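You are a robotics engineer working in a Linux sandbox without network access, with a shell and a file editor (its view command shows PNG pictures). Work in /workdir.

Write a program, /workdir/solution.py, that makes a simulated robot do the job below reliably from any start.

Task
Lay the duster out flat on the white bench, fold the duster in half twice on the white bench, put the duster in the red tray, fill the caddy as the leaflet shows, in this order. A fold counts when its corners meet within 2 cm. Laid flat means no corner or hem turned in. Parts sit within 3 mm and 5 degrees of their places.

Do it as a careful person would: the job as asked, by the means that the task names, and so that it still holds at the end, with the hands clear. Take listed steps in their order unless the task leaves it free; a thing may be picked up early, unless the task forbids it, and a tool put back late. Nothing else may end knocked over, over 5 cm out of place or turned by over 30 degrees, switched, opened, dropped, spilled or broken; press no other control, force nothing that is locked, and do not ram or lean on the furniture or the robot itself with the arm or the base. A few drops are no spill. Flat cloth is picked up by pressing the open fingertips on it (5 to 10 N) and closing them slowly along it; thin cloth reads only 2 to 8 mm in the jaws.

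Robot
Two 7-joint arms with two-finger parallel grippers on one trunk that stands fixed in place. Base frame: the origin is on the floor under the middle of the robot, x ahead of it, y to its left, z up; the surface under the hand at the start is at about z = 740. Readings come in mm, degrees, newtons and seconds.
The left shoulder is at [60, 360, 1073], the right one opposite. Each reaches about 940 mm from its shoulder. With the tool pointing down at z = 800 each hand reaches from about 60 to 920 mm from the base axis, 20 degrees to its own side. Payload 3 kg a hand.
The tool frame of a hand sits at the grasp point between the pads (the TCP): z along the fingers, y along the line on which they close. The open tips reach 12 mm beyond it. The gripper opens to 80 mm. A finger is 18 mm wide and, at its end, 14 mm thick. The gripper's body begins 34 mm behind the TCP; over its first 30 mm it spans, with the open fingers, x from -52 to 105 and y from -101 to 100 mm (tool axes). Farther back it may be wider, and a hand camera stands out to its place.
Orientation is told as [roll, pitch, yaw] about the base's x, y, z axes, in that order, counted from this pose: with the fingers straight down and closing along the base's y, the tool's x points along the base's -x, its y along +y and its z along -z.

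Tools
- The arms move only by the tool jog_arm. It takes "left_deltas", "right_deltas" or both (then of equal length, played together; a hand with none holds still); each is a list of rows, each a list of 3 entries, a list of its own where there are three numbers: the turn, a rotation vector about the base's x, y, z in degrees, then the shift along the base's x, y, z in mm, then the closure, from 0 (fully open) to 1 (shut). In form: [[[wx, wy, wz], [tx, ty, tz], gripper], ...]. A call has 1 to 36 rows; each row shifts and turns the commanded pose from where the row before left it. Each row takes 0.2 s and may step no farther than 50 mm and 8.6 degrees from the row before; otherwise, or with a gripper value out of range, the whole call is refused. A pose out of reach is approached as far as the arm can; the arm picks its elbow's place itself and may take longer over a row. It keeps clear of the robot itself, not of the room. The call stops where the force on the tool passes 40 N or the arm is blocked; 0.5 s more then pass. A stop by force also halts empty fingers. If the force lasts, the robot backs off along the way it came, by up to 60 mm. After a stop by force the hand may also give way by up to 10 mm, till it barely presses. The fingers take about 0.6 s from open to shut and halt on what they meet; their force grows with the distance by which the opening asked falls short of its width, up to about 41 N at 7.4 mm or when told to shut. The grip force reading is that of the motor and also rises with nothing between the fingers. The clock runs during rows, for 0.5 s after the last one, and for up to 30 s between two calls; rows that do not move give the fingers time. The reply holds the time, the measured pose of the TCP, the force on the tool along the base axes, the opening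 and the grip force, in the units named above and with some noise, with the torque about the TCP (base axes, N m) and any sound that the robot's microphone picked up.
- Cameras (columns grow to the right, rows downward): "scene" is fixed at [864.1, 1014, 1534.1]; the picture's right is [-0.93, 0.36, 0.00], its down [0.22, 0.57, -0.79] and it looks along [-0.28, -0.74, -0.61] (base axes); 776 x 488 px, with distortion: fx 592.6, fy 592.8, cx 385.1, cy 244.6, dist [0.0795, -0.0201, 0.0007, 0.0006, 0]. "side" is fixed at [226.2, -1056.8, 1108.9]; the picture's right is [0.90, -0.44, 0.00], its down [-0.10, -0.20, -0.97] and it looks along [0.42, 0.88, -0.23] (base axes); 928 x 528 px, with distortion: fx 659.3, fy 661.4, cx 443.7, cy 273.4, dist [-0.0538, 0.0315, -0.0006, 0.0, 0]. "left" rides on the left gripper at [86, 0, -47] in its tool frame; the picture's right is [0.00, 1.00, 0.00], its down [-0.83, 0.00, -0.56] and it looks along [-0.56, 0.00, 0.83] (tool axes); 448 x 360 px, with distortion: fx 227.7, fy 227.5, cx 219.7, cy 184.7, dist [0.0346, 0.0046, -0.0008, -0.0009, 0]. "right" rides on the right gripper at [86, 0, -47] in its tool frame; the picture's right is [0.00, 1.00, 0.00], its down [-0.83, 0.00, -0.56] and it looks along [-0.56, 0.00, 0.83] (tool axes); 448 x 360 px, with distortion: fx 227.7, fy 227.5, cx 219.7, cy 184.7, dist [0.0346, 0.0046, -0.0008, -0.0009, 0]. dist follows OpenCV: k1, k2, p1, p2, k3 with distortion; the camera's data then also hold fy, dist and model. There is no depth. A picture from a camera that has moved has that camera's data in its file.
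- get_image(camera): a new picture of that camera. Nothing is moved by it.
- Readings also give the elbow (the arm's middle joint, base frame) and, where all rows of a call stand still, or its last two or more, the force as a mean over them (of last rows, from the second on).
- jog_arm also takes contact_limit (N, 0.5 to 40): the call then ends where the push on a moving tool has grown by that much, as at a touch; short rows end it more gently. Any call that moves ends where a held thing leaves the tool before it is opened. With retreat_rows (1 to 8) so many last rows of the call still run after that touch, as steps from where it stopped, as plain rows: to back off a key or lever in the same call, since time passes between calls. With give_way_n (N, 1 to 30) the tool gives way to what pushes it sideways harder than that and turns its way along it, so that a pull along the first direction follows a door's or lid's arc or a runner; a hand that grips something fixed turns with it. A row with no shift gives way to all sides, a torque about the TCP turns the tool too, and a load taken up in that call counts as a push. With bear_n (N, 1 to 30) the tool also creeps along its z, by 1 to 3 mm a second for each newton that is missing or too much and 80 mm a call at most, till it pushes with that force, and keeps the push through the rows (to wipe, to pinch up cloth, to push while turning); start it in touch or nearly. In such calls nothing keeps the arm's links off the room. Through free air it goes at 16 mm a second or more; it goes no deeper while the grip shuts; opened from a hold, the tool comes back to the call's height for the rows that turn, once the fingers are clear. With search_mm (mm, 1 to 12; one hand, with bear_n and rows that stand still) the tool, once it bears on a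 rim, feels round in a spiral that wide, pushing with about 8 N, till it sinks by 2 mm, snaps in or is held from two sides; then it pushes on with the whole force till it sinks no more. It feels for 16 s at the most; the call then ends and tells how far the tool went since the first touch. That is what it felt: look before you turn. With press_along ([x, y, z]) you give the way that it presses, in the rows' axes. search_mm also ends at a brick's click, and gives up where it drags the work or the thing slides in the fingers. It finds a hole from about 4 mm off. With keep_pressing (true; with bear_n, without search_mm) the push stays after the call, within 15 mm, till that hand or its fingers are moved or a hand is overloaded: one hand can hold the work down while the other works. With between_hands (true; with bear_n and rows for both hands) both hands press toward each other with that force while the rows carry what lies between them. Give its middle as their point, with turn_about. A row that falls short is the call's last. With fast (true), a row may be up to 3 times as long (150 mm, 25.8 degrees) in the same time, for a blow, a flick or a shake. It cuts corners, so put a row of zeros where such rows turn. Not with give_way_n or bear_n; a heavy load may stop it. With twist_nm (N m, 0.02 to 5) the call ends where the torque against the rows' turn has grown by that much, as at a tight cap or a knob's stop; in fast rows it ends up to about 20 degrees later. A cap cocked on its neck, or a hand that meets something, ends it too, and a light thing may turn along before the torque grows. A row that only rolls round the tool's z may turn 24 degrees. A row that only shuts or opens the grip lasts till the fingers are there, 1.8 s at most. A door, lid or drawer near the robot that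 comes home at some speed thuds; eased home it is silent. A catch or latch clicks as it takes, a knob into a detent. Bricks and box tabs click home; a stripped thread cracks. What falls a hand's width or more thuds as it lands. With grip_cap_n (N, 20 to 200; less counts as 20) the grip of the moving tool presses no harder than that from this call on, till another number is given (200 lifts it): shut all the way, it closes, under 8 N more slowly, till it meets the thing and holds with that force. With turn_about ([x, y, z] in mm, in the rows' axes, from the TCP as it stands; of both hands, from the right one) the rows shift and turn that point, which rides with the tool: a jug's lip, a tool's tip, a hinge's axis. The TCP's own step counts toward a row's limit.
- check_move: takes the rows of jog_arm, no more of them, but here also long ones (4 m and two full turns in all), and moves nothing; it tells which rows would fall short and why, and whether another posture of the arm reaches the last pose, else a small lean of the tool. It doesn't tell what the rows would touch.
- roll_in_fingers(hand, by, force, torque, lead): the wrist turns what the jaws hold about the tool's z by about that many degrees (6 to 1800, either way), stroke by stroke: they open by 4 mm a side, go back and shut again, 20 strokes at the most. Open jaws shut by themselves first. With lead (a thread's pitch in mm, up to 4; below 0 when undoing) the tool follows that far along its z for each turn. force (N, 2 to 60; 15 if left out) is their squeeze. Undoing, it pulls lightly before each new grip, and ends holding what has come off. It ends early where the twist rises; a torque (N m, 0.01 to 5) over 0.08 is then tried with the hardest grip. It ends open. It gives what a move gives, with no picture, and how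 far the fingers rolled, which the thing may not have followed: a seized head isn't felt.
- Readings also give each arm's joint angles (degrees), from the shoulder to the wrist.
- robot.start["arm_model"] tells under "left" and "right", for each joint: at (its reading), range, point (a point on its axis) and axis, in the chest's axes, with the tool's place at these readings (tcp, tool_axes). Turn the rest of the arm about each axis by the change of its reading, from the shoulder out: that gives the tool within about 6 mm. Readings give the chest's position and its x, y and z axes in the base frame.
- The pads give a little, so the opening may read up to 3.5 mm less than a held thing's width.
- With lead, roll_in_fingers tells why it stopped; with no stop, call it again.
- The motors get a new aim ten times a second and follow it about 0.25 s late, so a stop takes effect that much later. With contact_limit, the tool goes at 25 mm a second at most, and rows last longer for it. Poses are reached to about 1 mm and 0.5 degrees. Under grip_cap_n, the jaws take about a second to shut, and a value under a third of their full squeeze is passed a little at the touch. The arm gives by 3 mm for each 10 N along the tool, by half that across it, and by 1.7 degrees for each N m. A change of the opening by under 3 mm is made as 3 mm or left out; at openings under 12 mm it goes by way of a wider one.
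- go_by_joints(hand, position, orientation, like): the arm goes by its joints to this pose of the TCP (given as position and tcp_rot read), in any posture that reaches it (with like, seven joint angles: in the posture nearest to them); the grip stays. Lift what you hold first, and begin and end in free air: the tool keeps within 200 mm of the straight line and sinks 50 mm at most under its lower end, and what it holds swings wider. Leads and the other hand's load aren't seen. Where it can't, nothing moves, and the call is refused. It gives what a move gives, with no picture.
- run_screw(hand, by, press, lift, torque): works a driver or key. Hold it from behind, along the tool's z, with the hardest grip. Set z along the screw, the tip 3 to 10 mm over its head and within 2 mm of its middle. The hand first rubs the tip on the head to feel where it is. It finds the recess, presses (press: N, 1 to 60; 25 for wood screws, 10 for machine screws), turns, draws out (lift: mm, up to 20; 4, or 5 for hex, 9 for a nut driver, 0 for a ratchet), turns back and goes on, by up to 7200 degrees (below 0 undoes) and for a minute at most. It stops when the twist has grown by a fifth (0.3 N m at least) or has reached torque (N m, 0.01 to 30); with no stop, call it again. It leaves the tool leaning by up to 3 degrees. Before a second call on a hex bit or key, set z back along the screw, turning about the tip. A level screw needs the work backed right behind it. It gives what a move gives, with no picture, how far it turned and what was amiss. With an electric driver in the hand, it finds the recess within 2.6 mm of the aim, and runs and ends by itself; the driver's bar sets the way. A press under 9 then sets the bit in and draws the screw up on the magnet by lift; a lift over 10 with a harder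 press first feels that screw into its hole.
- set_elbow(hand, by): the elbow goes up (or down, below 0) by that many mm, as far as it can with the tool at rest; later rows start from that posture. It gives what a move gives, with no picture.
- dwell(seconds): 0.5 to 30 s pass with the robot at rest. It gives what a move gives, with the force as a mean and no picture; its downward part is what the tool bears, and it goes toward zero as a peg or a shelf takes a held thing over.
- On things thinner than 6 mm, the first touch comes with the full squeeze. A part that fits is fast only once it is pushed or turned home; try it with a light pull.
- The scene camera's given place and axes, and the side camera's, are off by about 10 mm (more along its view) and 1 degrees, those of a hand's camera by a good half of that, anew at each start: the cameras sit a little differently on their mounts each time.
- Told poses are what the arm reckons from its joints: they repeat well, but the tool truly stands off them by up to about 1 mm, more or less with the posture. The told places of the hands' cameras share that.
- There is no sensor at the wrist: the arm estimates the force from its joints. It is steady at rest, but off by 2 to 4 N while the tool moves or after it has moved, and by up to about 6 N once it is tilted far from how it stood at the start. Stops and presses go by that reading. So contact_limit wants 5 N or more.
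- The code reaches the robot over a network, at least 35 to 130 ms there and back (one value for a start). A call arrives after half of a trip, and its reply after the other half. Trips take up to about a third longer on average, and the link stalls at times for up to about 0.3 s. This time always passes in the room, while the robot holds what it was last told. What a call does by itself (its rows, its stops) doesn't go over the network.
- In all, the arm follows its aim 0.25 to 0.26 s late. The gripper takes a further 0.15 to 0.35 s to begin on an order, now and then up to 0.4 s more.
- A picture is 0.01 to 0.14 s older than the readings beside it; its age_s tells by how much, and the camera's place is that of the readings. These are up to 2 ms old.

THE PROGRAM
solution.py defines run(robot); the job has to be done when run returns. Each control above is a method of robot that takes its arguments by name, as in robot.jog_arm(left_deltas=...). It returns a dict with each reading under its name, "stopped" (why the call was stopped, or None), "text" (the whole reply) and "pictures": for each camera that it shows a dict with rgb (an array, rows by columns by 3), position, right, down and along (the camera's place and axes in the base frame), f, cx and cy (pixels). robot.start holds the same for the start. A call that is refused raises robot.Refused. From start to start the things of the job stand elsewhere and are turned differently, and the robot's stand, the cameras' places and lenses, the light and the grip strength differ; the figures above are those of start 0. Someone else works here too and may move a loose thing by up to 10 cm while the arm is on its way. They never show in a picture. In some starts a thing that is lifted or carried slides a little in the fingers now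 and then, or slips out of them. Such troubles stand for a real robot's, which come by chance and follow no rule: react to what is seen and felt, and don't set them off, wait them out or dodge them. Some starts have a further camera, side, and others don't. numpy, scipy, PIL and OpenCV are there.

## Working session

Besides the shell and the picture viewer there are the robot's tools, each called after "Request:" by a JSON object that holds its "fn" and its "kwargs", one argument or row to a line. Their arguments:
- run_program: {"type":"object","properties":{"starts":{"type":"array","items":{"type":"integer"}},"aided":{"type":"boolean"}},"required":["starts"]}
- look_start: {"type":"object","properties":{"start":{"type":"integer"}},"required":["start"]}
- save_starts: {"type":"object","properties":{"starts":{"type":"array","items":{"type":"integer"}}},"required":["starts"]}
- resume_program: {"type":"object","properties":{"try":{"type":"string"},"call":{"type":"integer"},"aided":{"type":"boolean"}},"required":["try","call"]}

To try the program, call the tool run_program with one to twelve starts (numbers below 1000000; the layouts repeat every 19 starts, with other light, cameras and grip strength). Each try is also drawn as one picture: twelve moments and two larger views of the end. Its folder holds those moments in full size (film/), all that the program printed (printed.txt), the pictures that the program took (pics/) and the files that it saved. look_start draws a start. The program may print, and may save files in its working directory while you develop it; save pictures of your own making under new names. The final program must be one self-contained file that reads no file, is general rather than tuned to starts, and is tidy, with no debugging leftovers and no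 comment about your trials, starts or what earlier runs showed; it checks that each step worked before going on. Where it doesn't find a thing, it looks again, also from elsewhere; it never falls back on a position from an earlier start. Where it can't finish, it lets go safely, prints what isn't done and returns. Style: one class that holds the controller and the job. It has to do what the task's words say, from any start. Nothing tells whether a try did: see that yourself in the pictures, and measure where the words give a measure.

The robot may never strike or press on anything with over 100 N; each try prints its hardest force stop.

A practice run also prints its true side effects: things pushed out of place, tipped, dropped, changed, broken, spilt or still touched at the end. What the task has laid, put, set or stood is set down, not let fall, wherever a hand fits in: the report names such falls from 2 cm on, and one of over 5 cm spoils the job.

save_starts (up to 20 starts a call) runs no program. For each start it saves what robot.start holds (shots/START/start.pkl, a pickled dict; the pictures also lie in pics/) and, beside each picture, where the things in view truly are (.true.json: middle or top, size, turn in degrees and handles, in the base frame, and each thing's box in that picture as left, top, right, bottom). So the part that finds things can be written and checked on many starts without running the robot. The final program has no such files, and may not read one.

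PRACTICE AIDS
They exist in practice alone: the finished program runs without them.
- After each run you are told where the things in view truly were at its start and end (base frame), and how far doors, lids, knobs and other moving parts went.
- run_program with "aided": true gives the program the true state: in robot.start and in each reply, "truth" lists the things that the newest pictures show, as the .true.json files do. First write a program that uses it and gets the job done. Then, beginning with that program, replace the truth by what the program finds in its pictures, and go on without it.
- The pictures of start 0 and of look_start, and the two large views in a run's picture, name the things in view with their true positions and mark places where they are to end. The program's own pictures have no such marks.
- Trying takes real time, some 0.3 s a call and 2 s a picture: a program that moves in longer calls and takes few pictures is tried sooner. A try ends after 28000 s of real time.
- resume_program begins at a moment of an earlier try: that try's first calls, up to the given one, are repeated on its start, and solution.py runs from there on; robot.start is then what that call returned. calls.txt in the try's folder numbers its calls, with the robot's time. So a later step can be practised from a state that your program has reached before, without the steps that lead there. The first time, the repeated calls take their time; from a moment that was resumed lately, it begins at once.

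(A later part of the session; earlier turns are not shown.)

```bash
cd /workdir && cat src/c_see.py src/d_survey.py
```

```text
    # ---------------------------------------------------------------- cameras

    def picture(self, camera):
        shot = self.robot.get_image(camera=camera)['pictures'][camera]
        view = {'camera': camera, 'rgb': np.asarray(shot['rgb']), 'place': np.array(shot['position'], float),
                'axes': np.column_stack([shot['right'], shot['down'], shot['along']]),
                'focal': np.array([shot['f'], shot.get('fy', shot['f'])]), 'centre': np.array([shot['cx'], shot['cy']]),
                'dist': np.array(shot.get('dist', np.zeros(5)), float)}
        return self.toned(view)

    def toned(self, view):
        """Adds each pixel's tone against the bench, whose shading is fitted as a smooth field."""
        soft = cv2.GaussianBlur(view['rgb'].astype(np.float32), (0, 0), 0.7) + 4
        rows, columns = np.indices(soft.shape[:2])
        x, y = columns / soft.shape[1] - 0.5, rows / soft.shape[0] - 0.5
        terms = np.stack([np.ones_like(x), x, y, x * x, x * y, y * y], -1)
        u, v = columns[:CLEAR_ROWS:6, ::6].ravel(), rows[:CLEAR_ROWS:6, ::6].ravel()
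        ground, light, basis = self.on_level(view, np.column_stack([u, v]), BENCH), np.log(soft[v, u]), terms[v, u]
        grey = np.ptp(light, axis=1) < 0.3
        likely = grey & (ground[:, 0] > 250) & (ground[:, 0] < 950) & (np.abs(ground[:, 1]) < 620)
        likely = likely if likely.sum() > 50 else np.ones_like(grey)
        keep = likely & (light.mean(1) > np.percentile(light[likely].mean(1), 75) - 0.25)
        for _ in range(3):
            field = np.linalg.solve(basis[keep].T @ basis[keep] + np.diag([1e-6] + [0.3] * 5), basis[keep].T @ light[keep])
            keep = likely & (np.abs(light - basis @ field).max(1) < 0.15)
        red, green, blue = np.moveaxis(soft / np.exp(terms @ field), -1, 0)
        total = red + green + blue
        tones = np.stack([np.log(total / 3), (red - green) / total, ((red + green) / 2 - blue) / total], -1)
        return dict(view, soft=soft, tones=tones.astype(np.float32))

    def lens(self, view, mount=None):
        """The camera's place and axes, corrected by what is known of its mount."""
        mount = self.mount[view['camera']] if mount is None else mount
        return view['place'] + view['axes'] @ mount[:3], view['axes'] @ spin(mount[3:])

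    def project(self, view, points, mount=None):
        place, axes = self.lens(view, mount)
        local = (np.asarray(points, float) - place) @ axes
        depth = np.maximum(local[..., 2], 1e-3)
        x, y = np.clip(local[..., 0] / depth, -3, 3), np.clip(local[..., 1] / depth, -3, 3)
        k1, k2, p1, p2, k3 = view['dist']
        r2 = np.minimum(x * x + y * y, 2.5)
        radial = 1 + r2 * (k1 + r2 * (k2 + r2 * k3))
        return np.stack([x * radial + 2 * p1 * x * y + p2 * (r2 + 2 * x * x),
                         y * radial + p1 * (r2 + 2 * y * y) + 2 * p2 * x * y], -1) * view['focal'] + view['centre']

    def on_level(self, view, pixels, z):
        """Where the lines of sight through these pixels meet the level z."""
        (fx, fy), (cx, cy) = view['focal'], view['centre']
        flat = cv2.undistortPoints(np.asarray(pixels, float).reshape(-1, 1, 2), np.array([[fx, 0, cx], [0, fy, cy], [0, 0, 1]]), view['dist'])
        place, axes = self.lens(view)
        lines = np.column_stack([flat[:, 0], np.ones(len(flat))]) @ axes.T
        return place + lines * ((z - place[2]) / np.minimum(lines[:, 2], -1e-3))[:, None]

    def tones_at(self, view, points):
        """The tones seen at these points, and which of them lie in the picture clear of the fingers."""
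        u, v = np.moveaxis(np.rint(self.project(view, points)).astype(int), -1, 0)
        seen = (u >= 0) & (u < view['rgb'].shape[1]) & (v >= 0) & (v < CLEAR_ROWS)
        return view['tones'][v * seen, u * seen], seen

    @staticmethod
    def aim(target, out, distance, slant=0.0):
        """The hand pose whose camera sees `target` clear of the fingers, from `slant` degrees toward `out`."""
        turn = facing(out, slant - 24)
        toward = spin(slant * np.cross(UP, unit(at(out, 0)))) @ UP
        return target + toward * distance - turn @ CAMERA, turn

    # ---------------------------------------------------------------- finding things

    @staticmethod
    def yellow(view, least=0.17):
        """For each pixel, the share of it that is duster."""
        red, green, blue = np.moveaxis(cv2.GaussianBlur(view['rgb'].astype(np.float32), (0, 0), 0.8), -1, 0)
        chroma = np.minimum(red, green) - blue
        sure = (chroma > least * (red + green + blue + 35)) & (green > 0.68 * red) & (green < 1.15 * red)
        sure = cv2.erode(sure.astype(np.uint8), np.ones((3, 3), np.uint8)).astype(np.float32)
        weight = cv2.blur(sure, (9, 9))
        level = cv2.blur(chroma * sure, (9, 9)) / np.maximum(weight, 1e-4)
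        return np.where(weight > 0.02, np.maximum(np.clip(chroma / np.maximum(level, 1), 0, 1), sure), 0).astype(np.float32)

    @staticmethod
    def red(view):
        return view['tones'][..., 1] * 2.5

    def patch(self, view, colour, height):
        """The outline of the largest patch of a colour on the bench, counter-clockwise with a point every 2 mm."""
        fine = cv2.resize(colour(view), None, fx=3, fy=3, interpolation=cv2.INTER_CUBIC)
        best, most, (low, high) = None, 7000.0, self.bench_area(0)
        for contour in cv2.findContours((fine > 0.5).astype(np.uint8), cv2.RETR_EXTERNAL, cv2.CHAIN_APPROX_NONE)[0]:
            if len(contour) > 200:
                points = self.on_level(view, (contour[:, 0] - 1.0) / 3, BENCH + height)[:, :2]
                size = cv2.contourArea(points.astype(np.float32))
                if size > most and np.all((low < points.mean(0)) & (points.mean(0) < high)):
                    best, most = points, size
        return None if best is None else evenly(np.mean([np.roll(best, k, 0) for k in range(-3, 4)], 0), 2.0)

    def likeness(self, views, marks, poses):
        """How well the marks match the pictures at each of these poses, from 0 to 1."""
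        cos, sin = np.cos(np.radians(poses[:, 2:])), np.sin(np.radians(poses[:, 2:]))
        points, normals = (np.stack([cos * m[:, 0] - sin * m[:, 1], sin * m[:, 0] + cos * m[:, 1], 0 * cos + m[:, 2]], -1) for m in (marks, marks[:, 3:]))
        points += np.column_stack([poses[:, :2], np.full(len(poses), BENCH)])[:, None]
        colour = np.hypot(marks[:, 7], marks[:, 8])
        spread = np.column_stack([0.07 + 0.28 * np.abs(marks[:, 6]) + colour, 0.016 + 0.27 * np.abs(marks[:, 7:9])])
        weight = np.maximum(marks[:, 9], 0) * (1 + 30 * colour)
        total, cover = 0.0, 0.15 * len(views)
        for view in views:
            tones, seen = self.tones_at(view, points)
            match = np.exp(-0.5 * (((tones - marks[:, 6:9]) / spread) ** 2).sum(-1)) * seen
            front = (normals * unit(self.lens(view)[0] - points)).sum(-1)
            own = weight * np.maximum(front - 0.15, 0)
            ring = (marks[:, 9] < 0) & (front < 0.15)
            share = (own * seen).sum(1) / (own.sum(1) + 1e-9)
            total = total + (own * match).sum(1) / (own.sum(1) + 1e-9) - 0.8 * share * (ring * match).sum(1) / (ring.sum(1) + 1e-9)
            cover = cover + share
        return total / cover

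    def search(self, views, thing, low, high, step, taken=None):
        """The best pose of a thing in a region, away from the points `taken`, with its likeness."""
        cells = np.stack(np.meshgrid(np.arange(low[0], high[0], step), np.arange(low[1], high[1], step), [thing['yaws'][len(thing['yaws']) // 2]]), -1).reshape(-1, 3)
        if taken is not None:
            cells = cells[cKDTree(taken[:, :2]).query(cells[:, :2], distance_upper_bound=20)[0] > 16]
        if not len(cells):
            return np.r_[low[:2], 0], 0.0
        cells = cells[np.argsort(-self.likeness(views, thing['key'], cells))[:250 if step < 10 else 700]]
        poses = np.array([(x, y, yaw) for x, y, _ in cells for yaw in thing['yaws']], float)
        turning = len(thing['yaws']) > 1
        moves = np.array([(x, y, yaw) for x in (-step, 0, step) for y in (-step, 0, step) for yaw in ((-12, 0, 12) if turning else (0,))])
        for scale in (0.5, 0.3, 0.15):
            poses = (poses[np.argsort(-self.likeness(views, thing['marks'], poses))[:6], None] + moves * scale).reshape(-1, 3)
        scores = self.likeness(views, thing['marks'], poses)
        return poses[np.argmax(scores)], scores.max()

    def edges(self, view, thing, pose, reach):
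        """Points on the thing's rim as seen, their outward directions, and the brightness steps found next to them."""
        hull = thing['hull']
        pixels = self.project(view, posed(hull, pose))
        ring = cv2.convexHull(pixels.astype(np.float32), returnPoints=False)[:, 0]
        points, normals = [], []
        for a, b in zip(ring, np.roll(ring, -1)):
            step = pixels[b] - pixels[a]
            count = int(np.clip(np.linalg.norm(step) / 3, 1, 60))
            trim = 0.06 if count > 4 else 0.0
            points += [hull[a] + (hull[b] - hull[a]) * (trim + (1 - 2 * trim) * (k + 0.5) / count) for k in range(count)]
            normals += [unit([step[1], -step[0]])] * count
        points, normals = np.array(points), np.array(normals)
        spots = self.project(view, posed(points, pose))
        offsets = np.arange(-reach - 1, reach + 1.1, 0.5)
        probes = (spots[:, None] + normals[:, None] * offsets[:, None]).astype(np.float32)
        colours = cv2.remap(view['soft'], probes[..., 0], probes[..., 1], cv2.INTER_LINEAR)
        slope = (colours[:, 4:] - colours[:, :-4]).sum(2)
        marks = thing['marks'][thing['marks'][:, 9] > 0]
        if marks[0, 6] > 0:
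            slope *= np.where(points[:, 2] > thing['height'] - 1, -1, 1)[:, None] if thing['upright'] else 1
        peak = np.clip(np.argmax(slope * np.exp(-(offsets[2:-2] / reach) ** 2 / 2), 1), 1, slope.shape[1] - 2)
        before, top, after = (slope[np.arange(len(peak)), peak + k] for k in (-1, 0, 1))
        shift = offsets[2 + peak] + 0.25 * np.clip((after - before) / np.maximum(2 * top - before - after, 1e-3), -2, 2)
        keep = (top > 22) & (spots > 3).all(1) & (spots[:, 0] < view['rgb'].shape[1] - 4) & (spots[:, 1] < CLEAR_ROWS + 8)
        return points[keep], normals[keep], (spots + normals * shift[:, None])[keep]

    @staticmethod
    def pads(views):
        """The middles of the two open finger pads, which are dark in all of a hand's pictures."""
        light = np.max([view['soft'][CLEAR_ROWS - 15:].sum(2) for view in views], 0)
        dark = cv2.morphologyEx((light < 0.45 * np.median(light)).astype(np.uint8), cv2.MORPH_OPEN, np.ones((5, 5), np.uint8))
        _, _, stats, middles = cv2.connectedComponentsWithStats(dark)
        largest = 1 + np.argsort(-stats[1:, cv2.CC_STAT_AREA])[:2]
        return sorted((middles[largest] + (0, CLEAR_ROWS - 15)).tolist())

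    def settle(self, views, thing, pose, reaches=(5, 3, 2), hand=None):
        """Fits the thing's rim to the pictures, and a hand's camera mount with it; also tells each view's agreement."""
        values = np.r_[pose, 0.0, self.mount[hand] if hand else []]
        pads = self.pads(views) if hand else []
        for reach in reaches:
            found = [self.edges(view, thing, values[:3], reach) for view in views]

            def misfits(x):
                return [((self.project(view, posed(points, x), x[4:] if hand else None) - steps) * normals).sum(1) + x[3]
                        for view, (points, normals, steps) in zip(views, found)]

            def misfit(x):
                own = [] if len(pads) < 2 else [self.project(views[0], views[0]['place'] + PADS @ views[0]['axes'].T, x[4:]) - pads] * 30
                return np.concatenate(misfits(x) + [np.ravel(own) / 4, (x[:3] - pose) * 0.01, x[3:4] * 2, x[4:] * np.array([0.04] * 3 + [0.5] * 3)[:len(x) - 4]])

            values = least_squares(misfit, values, loss='cauchy', f_scale=reach / 5).x
            if hand:
                self.mount[hand] = values[4:]
        return values[:3], np.array([np.mean(np.abs(m) < 0.8) if len(m) > 8 else np.nan for m in misfits(values)])

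    def label_side(self, views, pose):
        """The caddy's pose, turned about as when last seen or, at first, so that its dark empty pockets lie where they should."""
        if 'caddy' in self.things:
            return pose + (0, 0, 180 * (abs(wrap(pose[2] - self.things['caddy'][1][2])) > 90))
        rims = np.array([at(POCKETS[name], RIM) + ray(a) * PARTS[name]['girth'] * 0.42
                         for name in PARTS if PARTS[name]['round'] for a in range(0, 360, 20)])

        def lightness(candidate):
            return np.mean(np.concatenate([tones[seen, 0] for tones, seen in (self.tones_at(v, posed(rims, candidate)) for v in views)]))

        return min((pose, pose + [0, 0, 180]), key=lightness)

    def bench_edge(self, views, start, way):
        """How far the bench's top reaches from `start` along `way`."""
        runs = np.arange(0.0, 500.0, 4.0)
        points = at(start, BENCH) + runs[:, None, None] * way + np.linspace(-110, 110, 12)[:, None] * np.cross(UP, way)
        dark, count = 0, 0
        for view in views:
            tones, seen = self.tones_at(view, points)
            dark = dark + (seen & (tones[..., 0] < -0.4) & (np.abs(tones[..., 2]) < 0.06) & (tones[..., 1] < 0.06)).sum(1)
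            count = count + seen.sum(1)
        ends = np.flatnonzero((dark > 0.55 * count) | (count == 0))
        return runs[ends[0] if len(ends) else -1] - 10


    # ---------------------------------------------------------------- the survey

    def look(self, **aims):
        """Takes each named hand to its (target, side, distance, slant) and returns the hands' pictures in turn."""
        self.move({h: [self.risen(h, 980), self.aim(at(spot, BENCH), ray(out), distance, slant) + (0.0,)]
                   for h, (spot, out, distance, slant) in aims.items()}, rest=1)
        return [self.picture(h) for h in aims]

    def bench_area(self, margin):
        """The lowest and highest x and y on the bench, less a margin; generous while its edges aren't known."""
        if self.right_edge is None:
            return (300, -650), (960, 650)
        low = np.array([self.near_edge, self.right_edge])
        return low + margin, low + (BENCH_DEPTH - margin, BENCH_WIDTH - margin)

    def hunt_caddy(self, views):
        """The caddy's rough pose, from these pictures or from further ones."""
        latest = views
        for spot in ((520, 300), (620, 100), (620, 480), (450, 480), (450, 50), None):
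            pose, score = self.search(latest, CADDY, *self.bench_area(60), 16)
            self.note('hunt', pose.round(), round(score, 2))
            if score > 0.38:
                return pose
            if spot is not None:
                latest = [self.look(left=(spot, out, 520, 10))[0] for out in (180, 120)]
                views += latest
        raise GiveUp('the caddy was not found')

    def part_stations(self):
        x = self.near_edge + 150
        return [((x, 140), 130, 400, 15), ((x, 440), 200, 400, 15), ((x + 70, 280), 180, 500, 0)]

    def caddy_stations(self, caddy):
        return [(caddy, 260, 340, 10), (caddy - 80 * AHEAD, 90, 390, 20), (caddy, 10, 370, 0)]

    def fit_caddy(self, views, pose, hand=None):
        pose = self.search(views, CADDY, pose - 40, pose + 41, 10)[0]
        pose, agreement = self.settle(views, CADDY, pose, (12, 6, 3, 2), hand)
        self.things['caddy'] = CADDY, self.label_side(views, pose)
        self.note('caddy', pose.round(1), agreement.round(2), self.mount['left'].round(1))

    def survey(self):
        """Finds everything on the bench and works out how the hands' cameras truly sit."""
        self.move({h: self.risen(h, 1100) for h in HANDS})
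        left, _ = self.look(left=((520, 280), 180, 500, 0), right=((540, -330), 180, 500, 0))
        tray, right = self.see_tray((540, -330), 500.0)
        left, right = [left], [right]

        def look_on(*stations):
            for pair in zip(*stations):
                for views, view in zip((left, right), self.look(**dict(zip(HANDS, pair)))):
                    views.append(view)

        self.near_edge = tray[0] - self.bench_edge(right, tray, -AHEAD)
        look_on(self.part_stations(), [(tray - 170 * ACROSS, 180, 420, 0), (tray + 210 * ACROSS, 180, 440, 0)])
        self.right_edge = tray[1] - self.bench_edge(right, tray, -ACROSS)
        caddy = self.hunt_caddy(left)
        look_on(self.caddy_stations(caddy), [(tray, 180, 300, 0), (tray + 40 * ACROSS, 330, 400, 5), (tray, 270, 330, 10)])
        self.fit_caddy(left, caddy, 'left')
        tray, agreement = self.settle(right, TRAY, tray, (12, 6, 3, 2), 'right')
        self.things['tray'] = TRAY, tray
        self.near_edge = tray[0] - self.bench_edge(right, tray, -AHEAD)
        self.right_edge = tray[1] - self.bench_edge(right, tray, -ACROSS)
        self.note('tray', tray.round(1), agreement.round(2), self.mount['right'].round(1), 'edges', round(self.near_edge), round(self.right_edge))
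        pose, score = self.search(left, LEAFLET, (self.near_edge + 300, -150), (self.near_edge + BENCH_DEPTH, 600), 8)
        if score > 0.3:
            self.things['leaflet'] = LEAFLET, pose
        heap = self.patch(right[2], self.yellow, 2.0)
        heap = self.see_duster(np.array([self.near_edge + 250, 0, 0])) if heap is None else heap
        self.find_parts(left, list(PARTS), heap)
        return heap

    def blanked(self, view, heap):
        """The picture with the heaped duster painted over, since its colour is near the brush's."""
        bulk = np.vstack([heap[::8] + BENCH * UP, heap[::8] * 0.8 + heap.mean(0) * 0.2 + (BENCH + 55) * UP])
        cover = cv2.convexHull(self.project(view, bulk).astype(np.int32))
        return dict(view, tones=cv2.fillConvexPoly(view['tones'].copy(), cover, (0, 0, 0)))

    def find_parts(self, views, names, heap=None):
        """Finds these parts, the clearest first; one that is faint or may have fallen is looked at from close by."""
        for name in names:
            self.things.pop(name, None)

        def best(name, pictures):
            if name == 'brush' and heap is not None:
                pictures = [self.blanked(view, heap) for view in pictures]
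            low, high = self.bench_area(8)
            return max(((thing,) + self.search(pictures, thing, low + (0, 300), high - (150, 0), 6, self.skins())
                        for thing in [UPRIGHT[name]] + LYING[name] * (self.misses[name] > 0)), key=lambda find: find[2])

        found = {name: best(name, views) for name in names}
        for name in sorted(names, key=lambda n: -found[n][2]):
            thing, pose, score = found[name]
            if np.linalg.norm(self.skins()[:, :2] - pose[:2], axis=1).min() < 14:
                thing, pose, score = best(name, views)
            seen = views
            for spot in [pose] + [(self.near_edge + x, y) for x, y in ((150, 140), (150, 440), (200, -100))]:
                if score > 0.3 and (seen is not views or not self.misses[name]):
                    break
                seen = [self.look(left=(spot, out, 330, 22))[0] for out in (150, 260)]
                thing, pose, score = best(name, seen)
            self.note('part', name, thing['upright'], pose.round(), round(found[name][2], 2), round(score, 2), self.probe(name, pose))
            if score > 0.25:
                self.things[name] = thing, self.settle(seen, thing, pose)[0]

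    # ---------------------------------------------------------------- the tray

    def see_tray(self, near=None, distance=400.0):
        """Looks down on the tray, from elsewhere too if it isn't at `near`; returns its pose and the picture."""
        near = self.things['tray'][1] if near is None else near
        others = [(560, -330), (820, -450), (560, -50), (450, -480)]
        for tries in range(8):
            view = self.look(right=(near, 180, distance, np.clip((near[0] - 620) / 9, 0, 36)))[0]
            outline = self.patch(view, self.red, TRAY['height'])
            if outline is None:
                near, distance = others[tries % len(others)], 500.0
                continue
            near, sides, yaw = cv2.minAreaRect(outline[:, :2].astype(np.float32))
            self.note('see_tray', np.round(near), np.round(sides), round(yaw))
            if np.abs(np.subtract(sides, TRAY['girth'])).max() < 28:
                pose = self.settle([view], TRAY, np.r_[near, wrap(yaw, 90)], (8, 4, 2))[0]
                self.things['tray'] = TRAY, pose
                self.note('tray', pose.round(1), self.probe('tray', pose))
                return pose, view
            distance = 500.0
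        raise GiveUp('the red tray was not found')

    def slide_tray(self, goal):
        """Takes the tray by its rim, away from the duster, and slides it to `goal`, in stages if no one hold reaches."""
        for _ in range(6):
            tray, view = self.see_tray()
            if gap(tray, goal) < 16:
                return
            holds, duster = [], self.patch(view, self.yellow, 14.0)
            for side in range(0, 360, 90):
                outward = ray(tray[2] + side)
                place = at(tray, BENCH + 23) + outward * 121
                turn = facing(self.out_for('right', place, outward))
                for share in np.arange(1, 0.2, -0.1):
                    travel = at(goal[:2] - tray[:2], 0) * share
                    if all(300 < gap(p, SHOULDER['right']) < 778 for p in (place, place + travel)):
                        crowded = 0 if duster is None else max(0.0, self.depth_in(duster, place) + 30) / 12
                        holds.append((share + 0.2 * abs(unit(travel) @ outward) - crowded, place, turn, travel))
                        break
            for _, place, turn, travel in sorted(holds, key=lambda hold: -hold[0]):
                down = [(at(place, 900), turn, 0.72), (at(place, BENCH + 46),)]
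                along = [(place + travel + UP,)]
                if not self.reachable({'right': down + along}):
                    continue
                if self.move({'right': down}) and self.move({'right': (place,)}, 6, contact_limit=8):
                    self.jaws({'right': 0})
                    if 1.5 < self.width('right') < 9:
                        self.tray_home = tray if self.tray_home is None else self.tray_home
                        self.move({'right': along}, 30)
                        self.things['tray'] = TRAY, tray + at(self.place('right') - place, 0)
                    self.jaws({'right': 20})
                self.shift({'right': 60 * UP})
                break
        raise GiveUp('the tray could not be slid to its place')
```

```bash
cd /workdir && cat src/e_shape.py src/h_main.py
```

```text
    # ---------------------------------------------------------------- the duster's shape

    def see_duster(self, near, distance=470.0, height=2.0):
        """Looks down on the duster, from elsewhere too if it isn't at `near`, and returns its outline."""
        for hand in HANDS:
            self.unwind(hand)
        others = [np.array([self.near_edge + x, y, 0]) for x, y in ((200, -300), (250, -20), (350, -400), (250, -150))]
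        for tries in range(7):
            poses = {'left': REST['left'], 'right': self.aim(at(near, BENCH), -AHEAD, distance)}
            self.move({h: [self.risen(h, 900), poses[h] + (0.0,)] for h in HANDS}, rest=1, fast=True)
            self.view = self.picture('right')
            outline = self.patch(self.view, self.yellow, height)
            if outline is None:
                near, distance = others[tries % len(others)], 520.0
                continue
            low, high = outline.min(0), outline.max(0)
            if tries > 3 or (max(near[0] - low[0], high[0] - near[0]) < 0.52 * distance and gap((low + high) / 2, near) < 130):
                return outline
            near, distance = np.clip((low + high) / 2, (420, -520, 0), (720, 40, 0)), max(distance, high[0] - low[0] + 40)
        raise GiveUp('the duster was not found on the bench')

    def close_up(self, hand, point, along, inward):
        """The spots, counted along and inward from a point, at which the hand's own camera sees the duster."""
        view, marks = self.picture(hand), np.arange(-24, 30, 0.5)
        grid = np.stack(np.meshgrid(marks, marks), -1)
        pixels = self.project(view, at(point, BENCH + 1) + grid @ np.array([along, inward])).astype(np.float32)
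        return grid[cv2.remap(self.yellow(view, 0.075), pixels, None, cv2.INTER_LINEAR) > 0.5]

    def hem_offset(self, hand, point, inward):
        """How far inward of `point` the duster's edge lies under the hovering hand."""
        spots = self.close_up(hand, point, np.cross(UP, inward), inward)
        return np.median([spots[spots[:, 0] == along, 1].min(initial=30) for along in range(-6, 7)])

    def corner_near(self, hand, point, along, inward):
        """The tip of the corner that lies about at `point`, or that point if none shows there."""
        spots = self.close_up(hand, point, along, inward)
        tip = spots[np.argmin(spots.sum(1))] if len(spots) else STILL[:2]
        return point + tip @ np.array([along, inward]) * (np.abs(tip).max() < 23)

    @staticmethod
    def spread(outline):
        """The share of the duster's full area that an outline covers."""
        return cv2.contourArea(outline[:, :2].astype(np.float32)) / SIDE ** 2

    @staticmethod
    def depth_in(outline, point):
        return cv2.pointPolygonTest(outline[:, :2].astype(np.float32), (float(point[0]), float(point[1])), True)

    @staticmethod
    def straight(outline, index, way, limit, slack):
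        """How far the outline runs straight from a point, in which direction and through where."""
        points = outline[(index + way * np.arange(3, int(limit / 2) + 1)) % len(outline)]
        count = 12
        while count < len(points):
            along = unit(points[count] - points[0])
            if np.abs(np.cross(points[:count] - points[0], along)[:, 2]).max() > slack:
                break
            count += 1
        count = max(12, count - 3)
        along = np.linalg.svd(points[:count] - points[:count].mean(0), full_matrices=False)[2][0]
        return 2.0 * (count + 2), along * np.sign(along @ (points[count - 1] - points[0])), points[:count].mean(0)

    def corners(self, outline):
        """The outline's pointed places, each with its two edges."""
        back, on = np.roll(outline, 12, 0) - outline, np.roll(outline, -12, 0) - outline
        opening = np.degrees(np.arctan2(np.cross(on, back)[:, 2], (on * back).sum(1))) % 360
        found = []
        for index in np.flatnonzero(opening < 135):
            if opening[index] > opening[(index + np.arange(-10, 11)) % len(outline)].min():
                continue
            (run0, edge0, mean0), (run1, edge1, mean1) = (self.straight(outline, index, way, 110, 5) for way in (-1, 1))
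            angle = (heading(edge0) - heading(edge1)) % 360
            tip = outline[index]
            if 30 < angle < 140:
                cross = mean0 + edge0 * np.cross(mean1 - mean0, edge1)[2] / np.cross(edge0, edge1)[2]
                tip = cross if gap(cross, tip) < 9 else tip
            found.append({'index': index, 'tip': tip, 'back': edge0, 'on': edge1, 'angle': angle, 'run': min(run0, run1),
                          'blunt': gap(tip, outline[index])})
        return found

    @staticmethod
    def frame(outline):
        """The four corners, a long side first, of the quadrangle that an outline follows; None if it follows none."""
        box = np.column_stack([cv2.boxPoints(cv2.minAreaRect(outline[:, :2].astype(np.float32))), np.zeros(4)])
        box = box if np.cross(box[1] - box[0], box[2] - box[1])[2] > 0 else box[::-1]
        for _ in range(2):
            lines = []
            for a, b in zip(box, np.roll(box, -1, 0)):
                run, off = (outline - a) @ unit(b - a), np.cross(unit(b - a), outline - a)[:, 2]
                points = outline[(run > 12) & (run < gap(a, b) - 12) & (np.abs(off) < 25)]
                if len(points) < 20:
                    return None
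                lines.append((points.mean(0), np.linalg.svd(points - points.mean(0), full_matrices=False)[2][0]))
            box = np.array([m + e * np.cross(n - m, f)[2] / np.cross(e, f)[2] for (m, e), (n, f) in zip(lines[-1:] + lines[:-1], lines)])
        return box if gap(box[0], box[1]) > gap(box[1], box[2]) else np.roll(box, 1, 0)

    def flaws(self, outline, box, folds):
        """By how much each side of the box is too long, and by how much the outline misses each of its corners."""
        off = np.abs([self.depth_in(box, point) for point in outline])
        apart = np.linalg.norm(outline[:, None] - box, axis=2)
        dents = np.array([max(apart[:, k].min(), off[apart.argmin(1) == k].max(initial=0)) for k in range(4)])
        return np.linalg.norm(box - np.roll(box, -1, 0), axis=1) - SIZES[folds] * 2, dents

    def creases(self, outline, height):
        """The area of dark lines, cast by turned hems and loose layers, well inside the outline in the latest picture."""
        low, size = outline.min(0)[:2], np.ptp(outline, axis=0).astype(int) + 1
        x, y = np.meshgrid(low[0] + np.arange(size[0]), low[1] + np.arange(size[1]))
        pixels = self.project(self.view, np.stack([x, y, np.full_like(x, BENCH + height)], -1)).astype(np.float32)
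        light = np.log(cv2.remap(self.view['soft'][..., :2].sum(2), pixels, None, cv2.INTER_LINEAR, borderMode=cv2.BORDER_REPLICATE))
        inside = cv2.fillPoly(np.zeros(light.shape, np.uint8), [np.rint(outline[:, :2] - low).astype(np.int32)], 1)
        depth = cv2.distanceTransform(np.pad(inside, 1), cv2.DIST_L2, 3)[1:-1, 1:-1]
        weight = (depth > 4).astype(np.float32)
        fine, coarse = (cv2.GaussianBlur(light * weight, (0, 0), s) / (cv2.GaussianBlur(weight, (0, 0), s) + 1e-6) for s in (1.5, 7))
        return int(np.sum((fine - coarse < -0.045) & (depth > 11)))

    # ---------------------------------------------------------------- the job

    def plan_bench(self):
        """Chooses where the tray waits, and the zone in which both hands reach all over the flat duster."""
        self.parking = np.array([min(self.near_edge + BENCH_DEPTH - 123, 955), self.right_edge + 147, 0])
        x = min(max(self.near_edge + 185, 520), self.parking[0] - 326)
        in_reach = SHOULDER['left'][1] - math.sqrt(776 ** 2 - (x + SIDE / 2 - 4 - SHOULDER['left'][0]) ** 2) - SIDE / 2 - 23
        self.zone = np.array([x, max(min(self.skins('tray', 'leaflet')[:, 1].min() - 285, -220), self.right_edge + 330, in_reach), 0])
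        self.note('zone', self.zone.round(), 'parking', self.parking.round())

    def put_duster_away(self, heap):
        """Clears room on the bench, then flattens, folds and stows the duster."""
        self.plan_bench()
        self.move({'right': REST['right']})
        self.clear_zone(heap)
        self.move({'left': [self.risen('left', 950), REST['left']]})
        near = heap.mean(0)
        for _ in range(8):
            for _ in range(4):
                if self.tray_home is None or gap(self.things['tray'][1], self.parking) < 40:
                    break
                outline = self.see_duster(near)
                if np.abs(outline - at(self.things['tray'][1], 0)).max(1).min() > 130:
                    break
                self.draw_out(outline, None)
            self.slide_tray(self.parking)
            if self.stow(self.fold_duster(near)):
                return
            near = self.zone
        raise GiveUp('the duster is not folded and in the tray')

    def stand_clear(self):
        """Sets down whatever a hand still holds and takes both hands up and away."""
        for hand in HANDS:
            if self.holds(hand):
                self.move({hand: (at(self.place(hand), TOUCH + 10),)}, 5, contact_limit=6)
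                self.jaws({hand: min(80, self.width(hand) + 30)})
            self.move({hand: self.risen(hand, 980)})
        self.move({h: REST[h] + (0.0,) for h in HANDS})

    def work(self):
        steps = ['lay the duster flat, fold it twice and put it in the tray', 'fill the caddy']
        try:
            heap = self.survey()
            try:
                self.put_duster_away(heap)
                steps.pop(0)
            finally:
                if self.tray_home is not None:
                    self.slide_tray(self.tray_home)
            self.fill_caddy()
            print('The job is done.')
        except (GiveUp, self.robot.Refused) as reason:
            print('Not done: %s (%s).' % ('; '.join(steps), reason))
        self.stand_clear()
```

```bash
cd /workdir && sed -n 1,270p src/f_cloth.py
```

```text
    # ---------------------------------------------------------------- handling cloth

    @staticmethod
    def out_for(hand, place, closing):
        """The side for the camera, across the closing line, that leaves the wrist the most play."""
        out = np.cross(UP, unit(closing))
        return -out if out @ ray(heading(place - SHOULDER[hand]) + MID_YAW[hand]) > 0 else out

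    def workable(self, hand, place, turn, opening=50):
        return (self.in_range(hand, place, turn) and place[0] > self.near_edge + 8 and place[1] > self.right_edge + 8 and
                self.clearance(at(place, TOUCH), turn, opening, self.skins('tray')) > 12 and
                self.clearance(at(place, TOUCH + 3), turn, opening, posed(TRAY_WALLS, self.things['tray'][1])) > 3)

    def unhindered(self, ways):
        """Whether the hands keep clear of everything that stands on the bench along their (place, turn) marks."""
        standing = self.skins('tray')
        return all(self.clearance(start[0] + (end[0] - start[0]) * share, end[1], 40, standing) > 12
                   for way in ways.values() for start, end in zip(way, way[1:]) for share in (0.33, 0.67, 1))

    @staticmethod
    def descent(spots, opening=50):
        """The ways down to just over each hand's (place, turn, drift)."""
        return {h: [(at(place + at(turn[:, 0], 0) * 25 * (len(spots) - 1), 885), turn, 1 - opening / 80), (place + (TOUCH + 24) * UP,)]
                for h, (place, turn, _) in spots.items()}

    def press(self, spots, opening, push, insets=None):
        """Brings the fingertips down on the cloth until they bear on it; tells whether they got there.

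        A hand with an inset first looks at the edge under it and comes down that far inside it."""
        if not self.move({h: [self.risen(h, 885)] + down for h, down in self.descent(spots, opening).items()}, rest=2, fast=True):
            return False
        places = {h: place for h, (place, _, _) in spots.items()}
        for hand, inset in (insets or {}).items():
            inward = unit(spots[hand][2])
            offset = self.hem_offset(hand, places[hand] - inward * inset, inward)
            self.note('hem', hand, offset, self.probe('hem', places[hand] + inward * np.clip(offset, -10, 10), inward))
            if offset > 25:
                return False
            places[hand] = places[hand] + inward * np.clip(offset, -10, 10)
        wanted = {h: np.clip(self.load(h), -5, 5) + push for h in spots}
        self.move({h: [(place + (TOUCH + z) * UP,) for z in (14, 5, 0, -push / 3)] for h, place in places.items()}, 12, rest=2)
        for _ in range(4):
            self.note('press', {h: (float(self.place(h)[2]), float(round(self.load(h) - wanted[h], 1))) for h in spots})
            if all(abs(self.load(h) - wanted[h]) < 2.5 for h in spots):
                break
            self.shift({h: UP * np.clip(0.38 * (self.load(h) - wanted[h]), -3, 2.5) for h in spots}, rest=2)
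        return True

    def pinch(self, spots, insets=None, singly=(), least=0.8, push=8, opening=50, dip=0.0):
        """Presses the open fingertips on the cloth and gathers it; each tool goes along its drift while it shuts.

        The finger that travels is lower by the angle `dip`. The hands in `singly` have to take one layer only,
        and all at least the width `least`. After a failure the next bite is made to differ."""
        self.fumbles += 1
        if not self.press({h: (place, tipped(turn, -drift, dip), drift) for h, (place, turn, drift) in spots.items()}, opening, push, insets):
            return False
        self.jog({h: [[[0, 0, 0], (drift / 6 * (k < 7)).tolist(), min(1.0, 1 - opening / 80 * (1 - k / 6))] for k in range(1, 10)]
                  for h, (_, _, drift) in spots.items()})
        if max(self.width(h) for h in spots) > 5:
            self.jaws(dict.fromkeys(spots, 0))
        self.move({h: (self.place(h) + 20 * UP, None, 1.0) for h in spots}, rest=1)
        self.note('pinched', {h: self.width(h) for h in spots}, singly, 'dip', dip)
        thick = any(self.width(h) > ONE_LAYER for h in singly)
        if all(self.width(h) > least for h in spots) and not thick:
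            self.fumbles, self.bite = 0, 0
            return True
        self.bite += 3 * (self.bite < 8)
        self.stale += thick
        self.shift({h: -12 * UP for h in spots})
        self.let_go({h: -drift for h, (_, _, drift) in spots.items()}, opening - 6)
        return False

    def smooth(self, corner, outward, depth):
        """Holds the cloth down with one finger, so far inside a corner, while the other sweeps outward over it."""
        opening = min(80.0, depth + 10)
        for veer in (0, 30, -30):
            way = ray(heading(outward) + veer)
            place = corner - way * depth
            spots = {'right': (place, tipped(facing(self.out_for('right', place, way)), way, -2), STILL)}
            if (self.workable('right', place + way * opening / 2, spots['right'][1], opening) and self.in_range('right', *spots['right'][:2]) and
                    self.reachable(self.descent(spots, 0))):
                self.note('smooth', corner.round(), round(depth), veer)
                if self.press(spots, 0, 6):
                    step = self.turn('right')[:, 1] * np.sign(self.turn('right')[:, 1] @ way) * opening / 16
                    self.jog({'right': [[[0, 0, 0], (step * (1 < k < 10)).tolist(), 1 - opening / 80 * min(1, k / 8)] for k in range(1, 11)]})
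                return

    def let_go(self, drifts, opening=44.0):
        self.jog({h: [[[0, 0, 0], (drift / 4 * (k < 5)).tolist(), 1 - opening / 80 * min(1, k / 4)] for k in range(1, 7)]
                  for h, drift in drifts.items()})

    @staticmethod
    def line(left, right):
        """The middle, course and span of the line from the right hand to the left."""
        return (left + right) / 2, 100 + wrap(heading(left - right) - 100), gap(left, right)

    def carriage(self, left, right, stations, lean):
        """The ways that take both hands from these places through (middle, course, span) stations, cloth unstrained."""
        ways, last = {h: [] for h in HANDS}, self.line(left, right)
        for station in stations:
            for share in np.linspace(0, 1, 2 + int(abs(station[1] - last[1]) / 14))[1:]:
                middle, course, span = (a + (b - a) * share for a, b in zip(last, station))
                for hand, out in zip(HANDS, (ray(course), -ray(course))):
                    ways[hand].append((middle + out * span / 2, facing(out, lean)))
            last = station
        return ways

    def carry(self, stations, lean, step):
        done = self.move(self.carriage(self.place('left'), self.place('right'), stations, lean), step)
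        return done and all(self.holds(h) for h in HANDS)

    def can_carry(self, spots, stations, lean):
        ways = self.carriage(spots['left'][0], spots['right'][0], stations, lean)
        return self.reachable({h: down + ways[h] for h, down in self.descent(spots).items()})

    def trail(self, hand, top=1215.0):
        """Lets the duster hang from one hand and draws it over the bench, so that a corner trails."""
        here = self.place(hand)
        if hand == 'right' and gap(self.things['tray'][1], self.parking) < 40:
            start, end, out = self.zone + (-125, 135, 0), np.array([self.zone[0] + 105, self.right_edge + 60, 0]), ray(-50)
        else:
            start, end, out = self.zone + (-110, 60, 0), self.zone + (90, 90, 0), ACROSS if hand == 'left' else -ACROSS
        aside = at((here[0], min(here[1], self.zone[1] + 10)), max(here[2], 830))
        self.move({hand: [(aside,), (at(start + (40, -60, 0), top - 70), facing(out)), (at(start, top),)]})
        self.move({hand: [(at(start + (end - start) * share, z),) for share, z in ((0.05, top - 40), (0.4, top - 150), (0.88, 830), (1, 772))]}, 42)
        self.let_go({hand: STILL})
        return end

    def set_down(self):
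        """Lays the duster on the bench with one hand after a two-handed carry has gone wrong."""
        holder = next((h for h in ('right', 'left') if self.holds(h)), None)
        self.note('set_down', holder)
        for hand in HANDS:
            if hand != holder:
                self.jaws({hand: 50}, 2)
                self.move({hand: [self.risen(hand, 1000), REST[hand]]})
        if holder:
            self.trail(holder, 1130.0)

    # ---------------------------------------------------------------- laying the duster flat

    def draw_out(self, outline, last_hold):
        """Lifts the duster by the tip that lies farthest from `last_hold`; returns where it was let go, or None."""
        middle, holds = outline.mean(0), []
        for index in range(0, len(outline), 3):
            inward = unit(outline[np.linalg.norm(outline - outline[index], axis=1) < 60].mean(0) - outline[index] +
                          np.cross(UP, outline[(index + 8) % len(outline)] - outline[index - 8]) * 0.2)
            place = outline[index] + inward * (18 if self.fumbles % 2 else 40)
            if self.depth_in(outline, place + inward * 20) > 5:
                tip = outline[index]
                worth = gap(tip, middle) + 0.3 * (middle[1] - tip[1]) if last_hold is None else gap(tip, last_hold)
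                holds.append((worth + self.luck.uniform(0, 4 + 25 * self.fumbles), place, facing(self.out_for('right', place, inward)), inward * 25))
        for _, *spot in sorted(holds, key=lambda hold: -hold[0]):
            if self.workable('right', *spot[:2]) and self.reachable(self.descent({'right': spot})):
                self.note('draw_out', spot[0].round())
                return self.trail('right') if self.pinch({'right': spot}) else None
        return None

    def hand_spots(self, ends, inward, leans, opening=50):
        """The ways in which both hands can take hold at the left and right (point, margin, inset) ends of a line."""
        out, choices = unit(ends[0][0] - ends[1][0]), []
        for hand, (point, margin, inset, *_), way in zip(HANDS, ends, (out, -out)):
            place = point - way * margin + inward * (inset + 25 - opening / 2)
            choices.append([(place, facing(way, lean), inward * opening / 2) for lean in leans if self.workable(hand, place, facing(way, lean), opening)])
        return [dict(zip(HANDS, pair)) for pair in product(choices[0][:3], choices[1][:1] + choices[1][1:][-1:])]

    def inset(self):
        """How far inside a hem the hand takes hold; farther after a miss."""
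        return 4.5 + self.bite / 2

    def top_hem(self, outline):
        """The corners of the upper layer's hem, where the duster lies folded once."""
        box = self.frame(outline)
        if box is not None and 0.42 < self.spread(outline) < 0.62 and gap(box[0], box[1]) > SIDE - 40:
            a, b = max(box[:2], box[2:], key=lambda side: side.sum(0) @ self.open_side)
            for margin in (13, 45):
                yield 90 - margin, [(corner, margin + self.bite, 7, True) for corner in (a, b)], ray(heading(b - a) + 90)

    def whole_hems(self, outline):
        """Pairs of square corners that have a whole hem between them, each with its worth."""
        spread = self.spread(outline)
        corners = [c for c in self.corners(outline) if 62 < c['angle'] < 118 and spread > 0.44]
        for a, b in permutations(corners, 2):
            length, course = gap(a['tip'], b['tip']), heading(b['tip'] - a['tip'])
            between = np.roll(outline, -a['index'], 0)[:(b['index'] - a['index']) % len(outline)]
            skew = abs(wrap(heading(a['on']) - course)), abs(wrap(heading(-b['back']) - course))
            if SIDE - 50 < length < SIDE + 15 and max(skew) < 25 and np.abs(np.cross(ray(course), between - a['tip'])[:, 2]).max() < 32:
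                flaws = sum(abs(c['angle'] - 90) / 2 + max(0, 70 - c['run']) / 4 + c['blunt'] for c in (a, b))
                inward = ray(course + 90)
                worth = 58 + 120 * max(0.0, spread - 0.7) - abs(length - SIDE) / 2 - sum(skew) / 2 - flaws + (10 if spread > 0.55 else 90) * (inward[0] - 1)
                for margin in (13, 45):
                    yield worth + self.luck.uniform(0, 14) - margin / 2, [(c['tip'], margin + self.bite, self.inset(), spread < 0.55) for c in (a, b)], inward

    def part_hems(self, outline):
        """Long straight edges that trailed when the duster was last laid; of two layers only one may be taken."""
        square, pointed = (20, self.inset() + 2, self.spread(outline) < 0.7), (25, 8, False)
        for corner in self.corners(outline):
            for way in (-1, 1):
                run, along, _ = self.straight(outline, corner['index'], way, SIDE + 40, 10)
                inward = np.cross(UP, along * way)
                for length in np.arange(min(run, SIDE), 175 + square[0], -25.0) if inward[0] > 0.2 and run < SIDE + 25 else ():
                    last = corner['tip'] + along * length
                    holds = (pointed if corner['angle'] < 65 else square,
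                             square if self.depth_in(outline, last - along * 45 + inward * 75) > 0 else pointed)
                    if square in holds:
                        yield length - 25 * along[1] + self.luck.uniform(0, 15 * self.fumbles), [(corner['tip'],) + holds[0], (last,) + holds[1]], inward

    def flanks(self, outline, head):
        """The head of the drawn-out duster, paired with spots where its sides bulge most."""
        head = outline[np.argmax(outline @ unit(head - outline.mean(0)))]
        axis = unit(outline.mean(0) - head)
        for point in outline[::3]:
            if 250 < gap(point, head) < 335:
                off = np.cross(axis, point - head)[2]
                inward = np.cross(unit(point - head), UP) * np.sign(off)
                if self.depth_in(outline, point + unit(head - point) * 15 + inward * 35) > 5:
                    yield abs(off) + gap(point, head) / 10, [(head, 40, 0, False), (point, 15, 9, False)], inward

    def far_ends(self, outline):
        """Pairs of spots of the duster that lie far apart."""
        points = outline[::4]
        apart = np.triu(np.linalg.norm(points[:, None] - points[None], axis=2))
        for flat in np.argsort(-apart, axis=None)[:1500:3]:
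            a, b = points[flat // len(points)], points[flat % len(points)]
            inside = min(self.depth_in(outline, p + unit(q - p) * 40) for p, q in ((a, b), (b, a)))
            if gap(a, b) > 270 and inside > 7:
                yield gap(a, b) + min(inside, 16), [(a, 40, 0, False), (b, 40, 0, False)], STILL

    def lay_route(self, span, reach):
        """Stations that draw the hanging duster over the bench's near edge and lay it down, and the hands' lean."""
        end = self.zone[0] + reach
        begin = max(end - 430, 265)
        marks = [(begin, 1110), (begin + 25, 1010), (end - 105, 835), (end - 12, 784), (end + 3, 777), (end, TOUCH + 7)]
        for shift, lean in product((0, 20, -20, 35), (10, 20) if span > 205 else (20,)):
            y = self.zone[1] + shift - max(0.0, span - SIDE + 26) / 2
            way = [(np.array([x, y + span / 2, z]), facing(ACROSS, lean)) for x, z in marks]
            if self.workable('left', way[-1][0] + 8 * AHEAD, way[-1][1]) and self.unhindered({'left': way}):
                break
        else:
            y, lean = self.zone[1] + SIDE / 2 - 13 - max(span, 260) / 2, 20
        return [(np.array([x, y, z]), 90, span) for x, z in marks], lean

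    def lay_out(self, holds, kind):
        """Lifts the duster in both hands by the best of these holds and lays it out; tells whether one was tried."""
        checks, reach = 0, 100 if kind == 'ends' else SIDE / 2 - 30
        for worth, ends, inward in sorted(holds, key=lambda hold: -hold[0]):
            ends = ends if 25 < heading(ends[0][0] - ends[1][0]) % 360 < 205 else ends[::-1]
            leans = (10, 0, 20, 26) if gap(ends[0][0], ends[1][0]) - ends[0][1] - ends[1][1] > 205 else (20,)
            choices = self.hand_spots(ends, inward, leans) if worth > 0 and checks < 6 else []
            if not choices:
                continue
            spots = choices[0]
            middle, course, span = self.line(spots['left'][0], spots['right'][0])
            lift = [(at(middle + (self.zone - middle) * 0.4, 900), course, span), (at(self.zone - 60 * AHEAD, 1110), 90, span)]
            route, lean = self.lay_route(span, reach)
            checks += 1
            if not self.can_carry(spots, lift + route[:3] + route[-1:], lean):
                continue
            self.note('DO', kind, round(worth), [(e[0][:2].round().tolist(),) + e[1:3] for e in ends], 'lean', lean)
            singly = [h for h, end in zip(HANDS, ends) if end[3]]
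            if self.pinch(spots, {h: end[2] for h, end in zip(HANDS, ends) if end[2]}, singly, dip=-1 if singly else self.scoop):
                if self.carry(lift, lean, 45) and self.carry(*self.lay_route(self.take_up_slack(kind, ends), reach), 32):
                    self.laid(kind, ends)
                    self.let_go({h: 12 * AHEAD for h in HANDS})
                else:
                    self.set_down()
            return True
        return False
```

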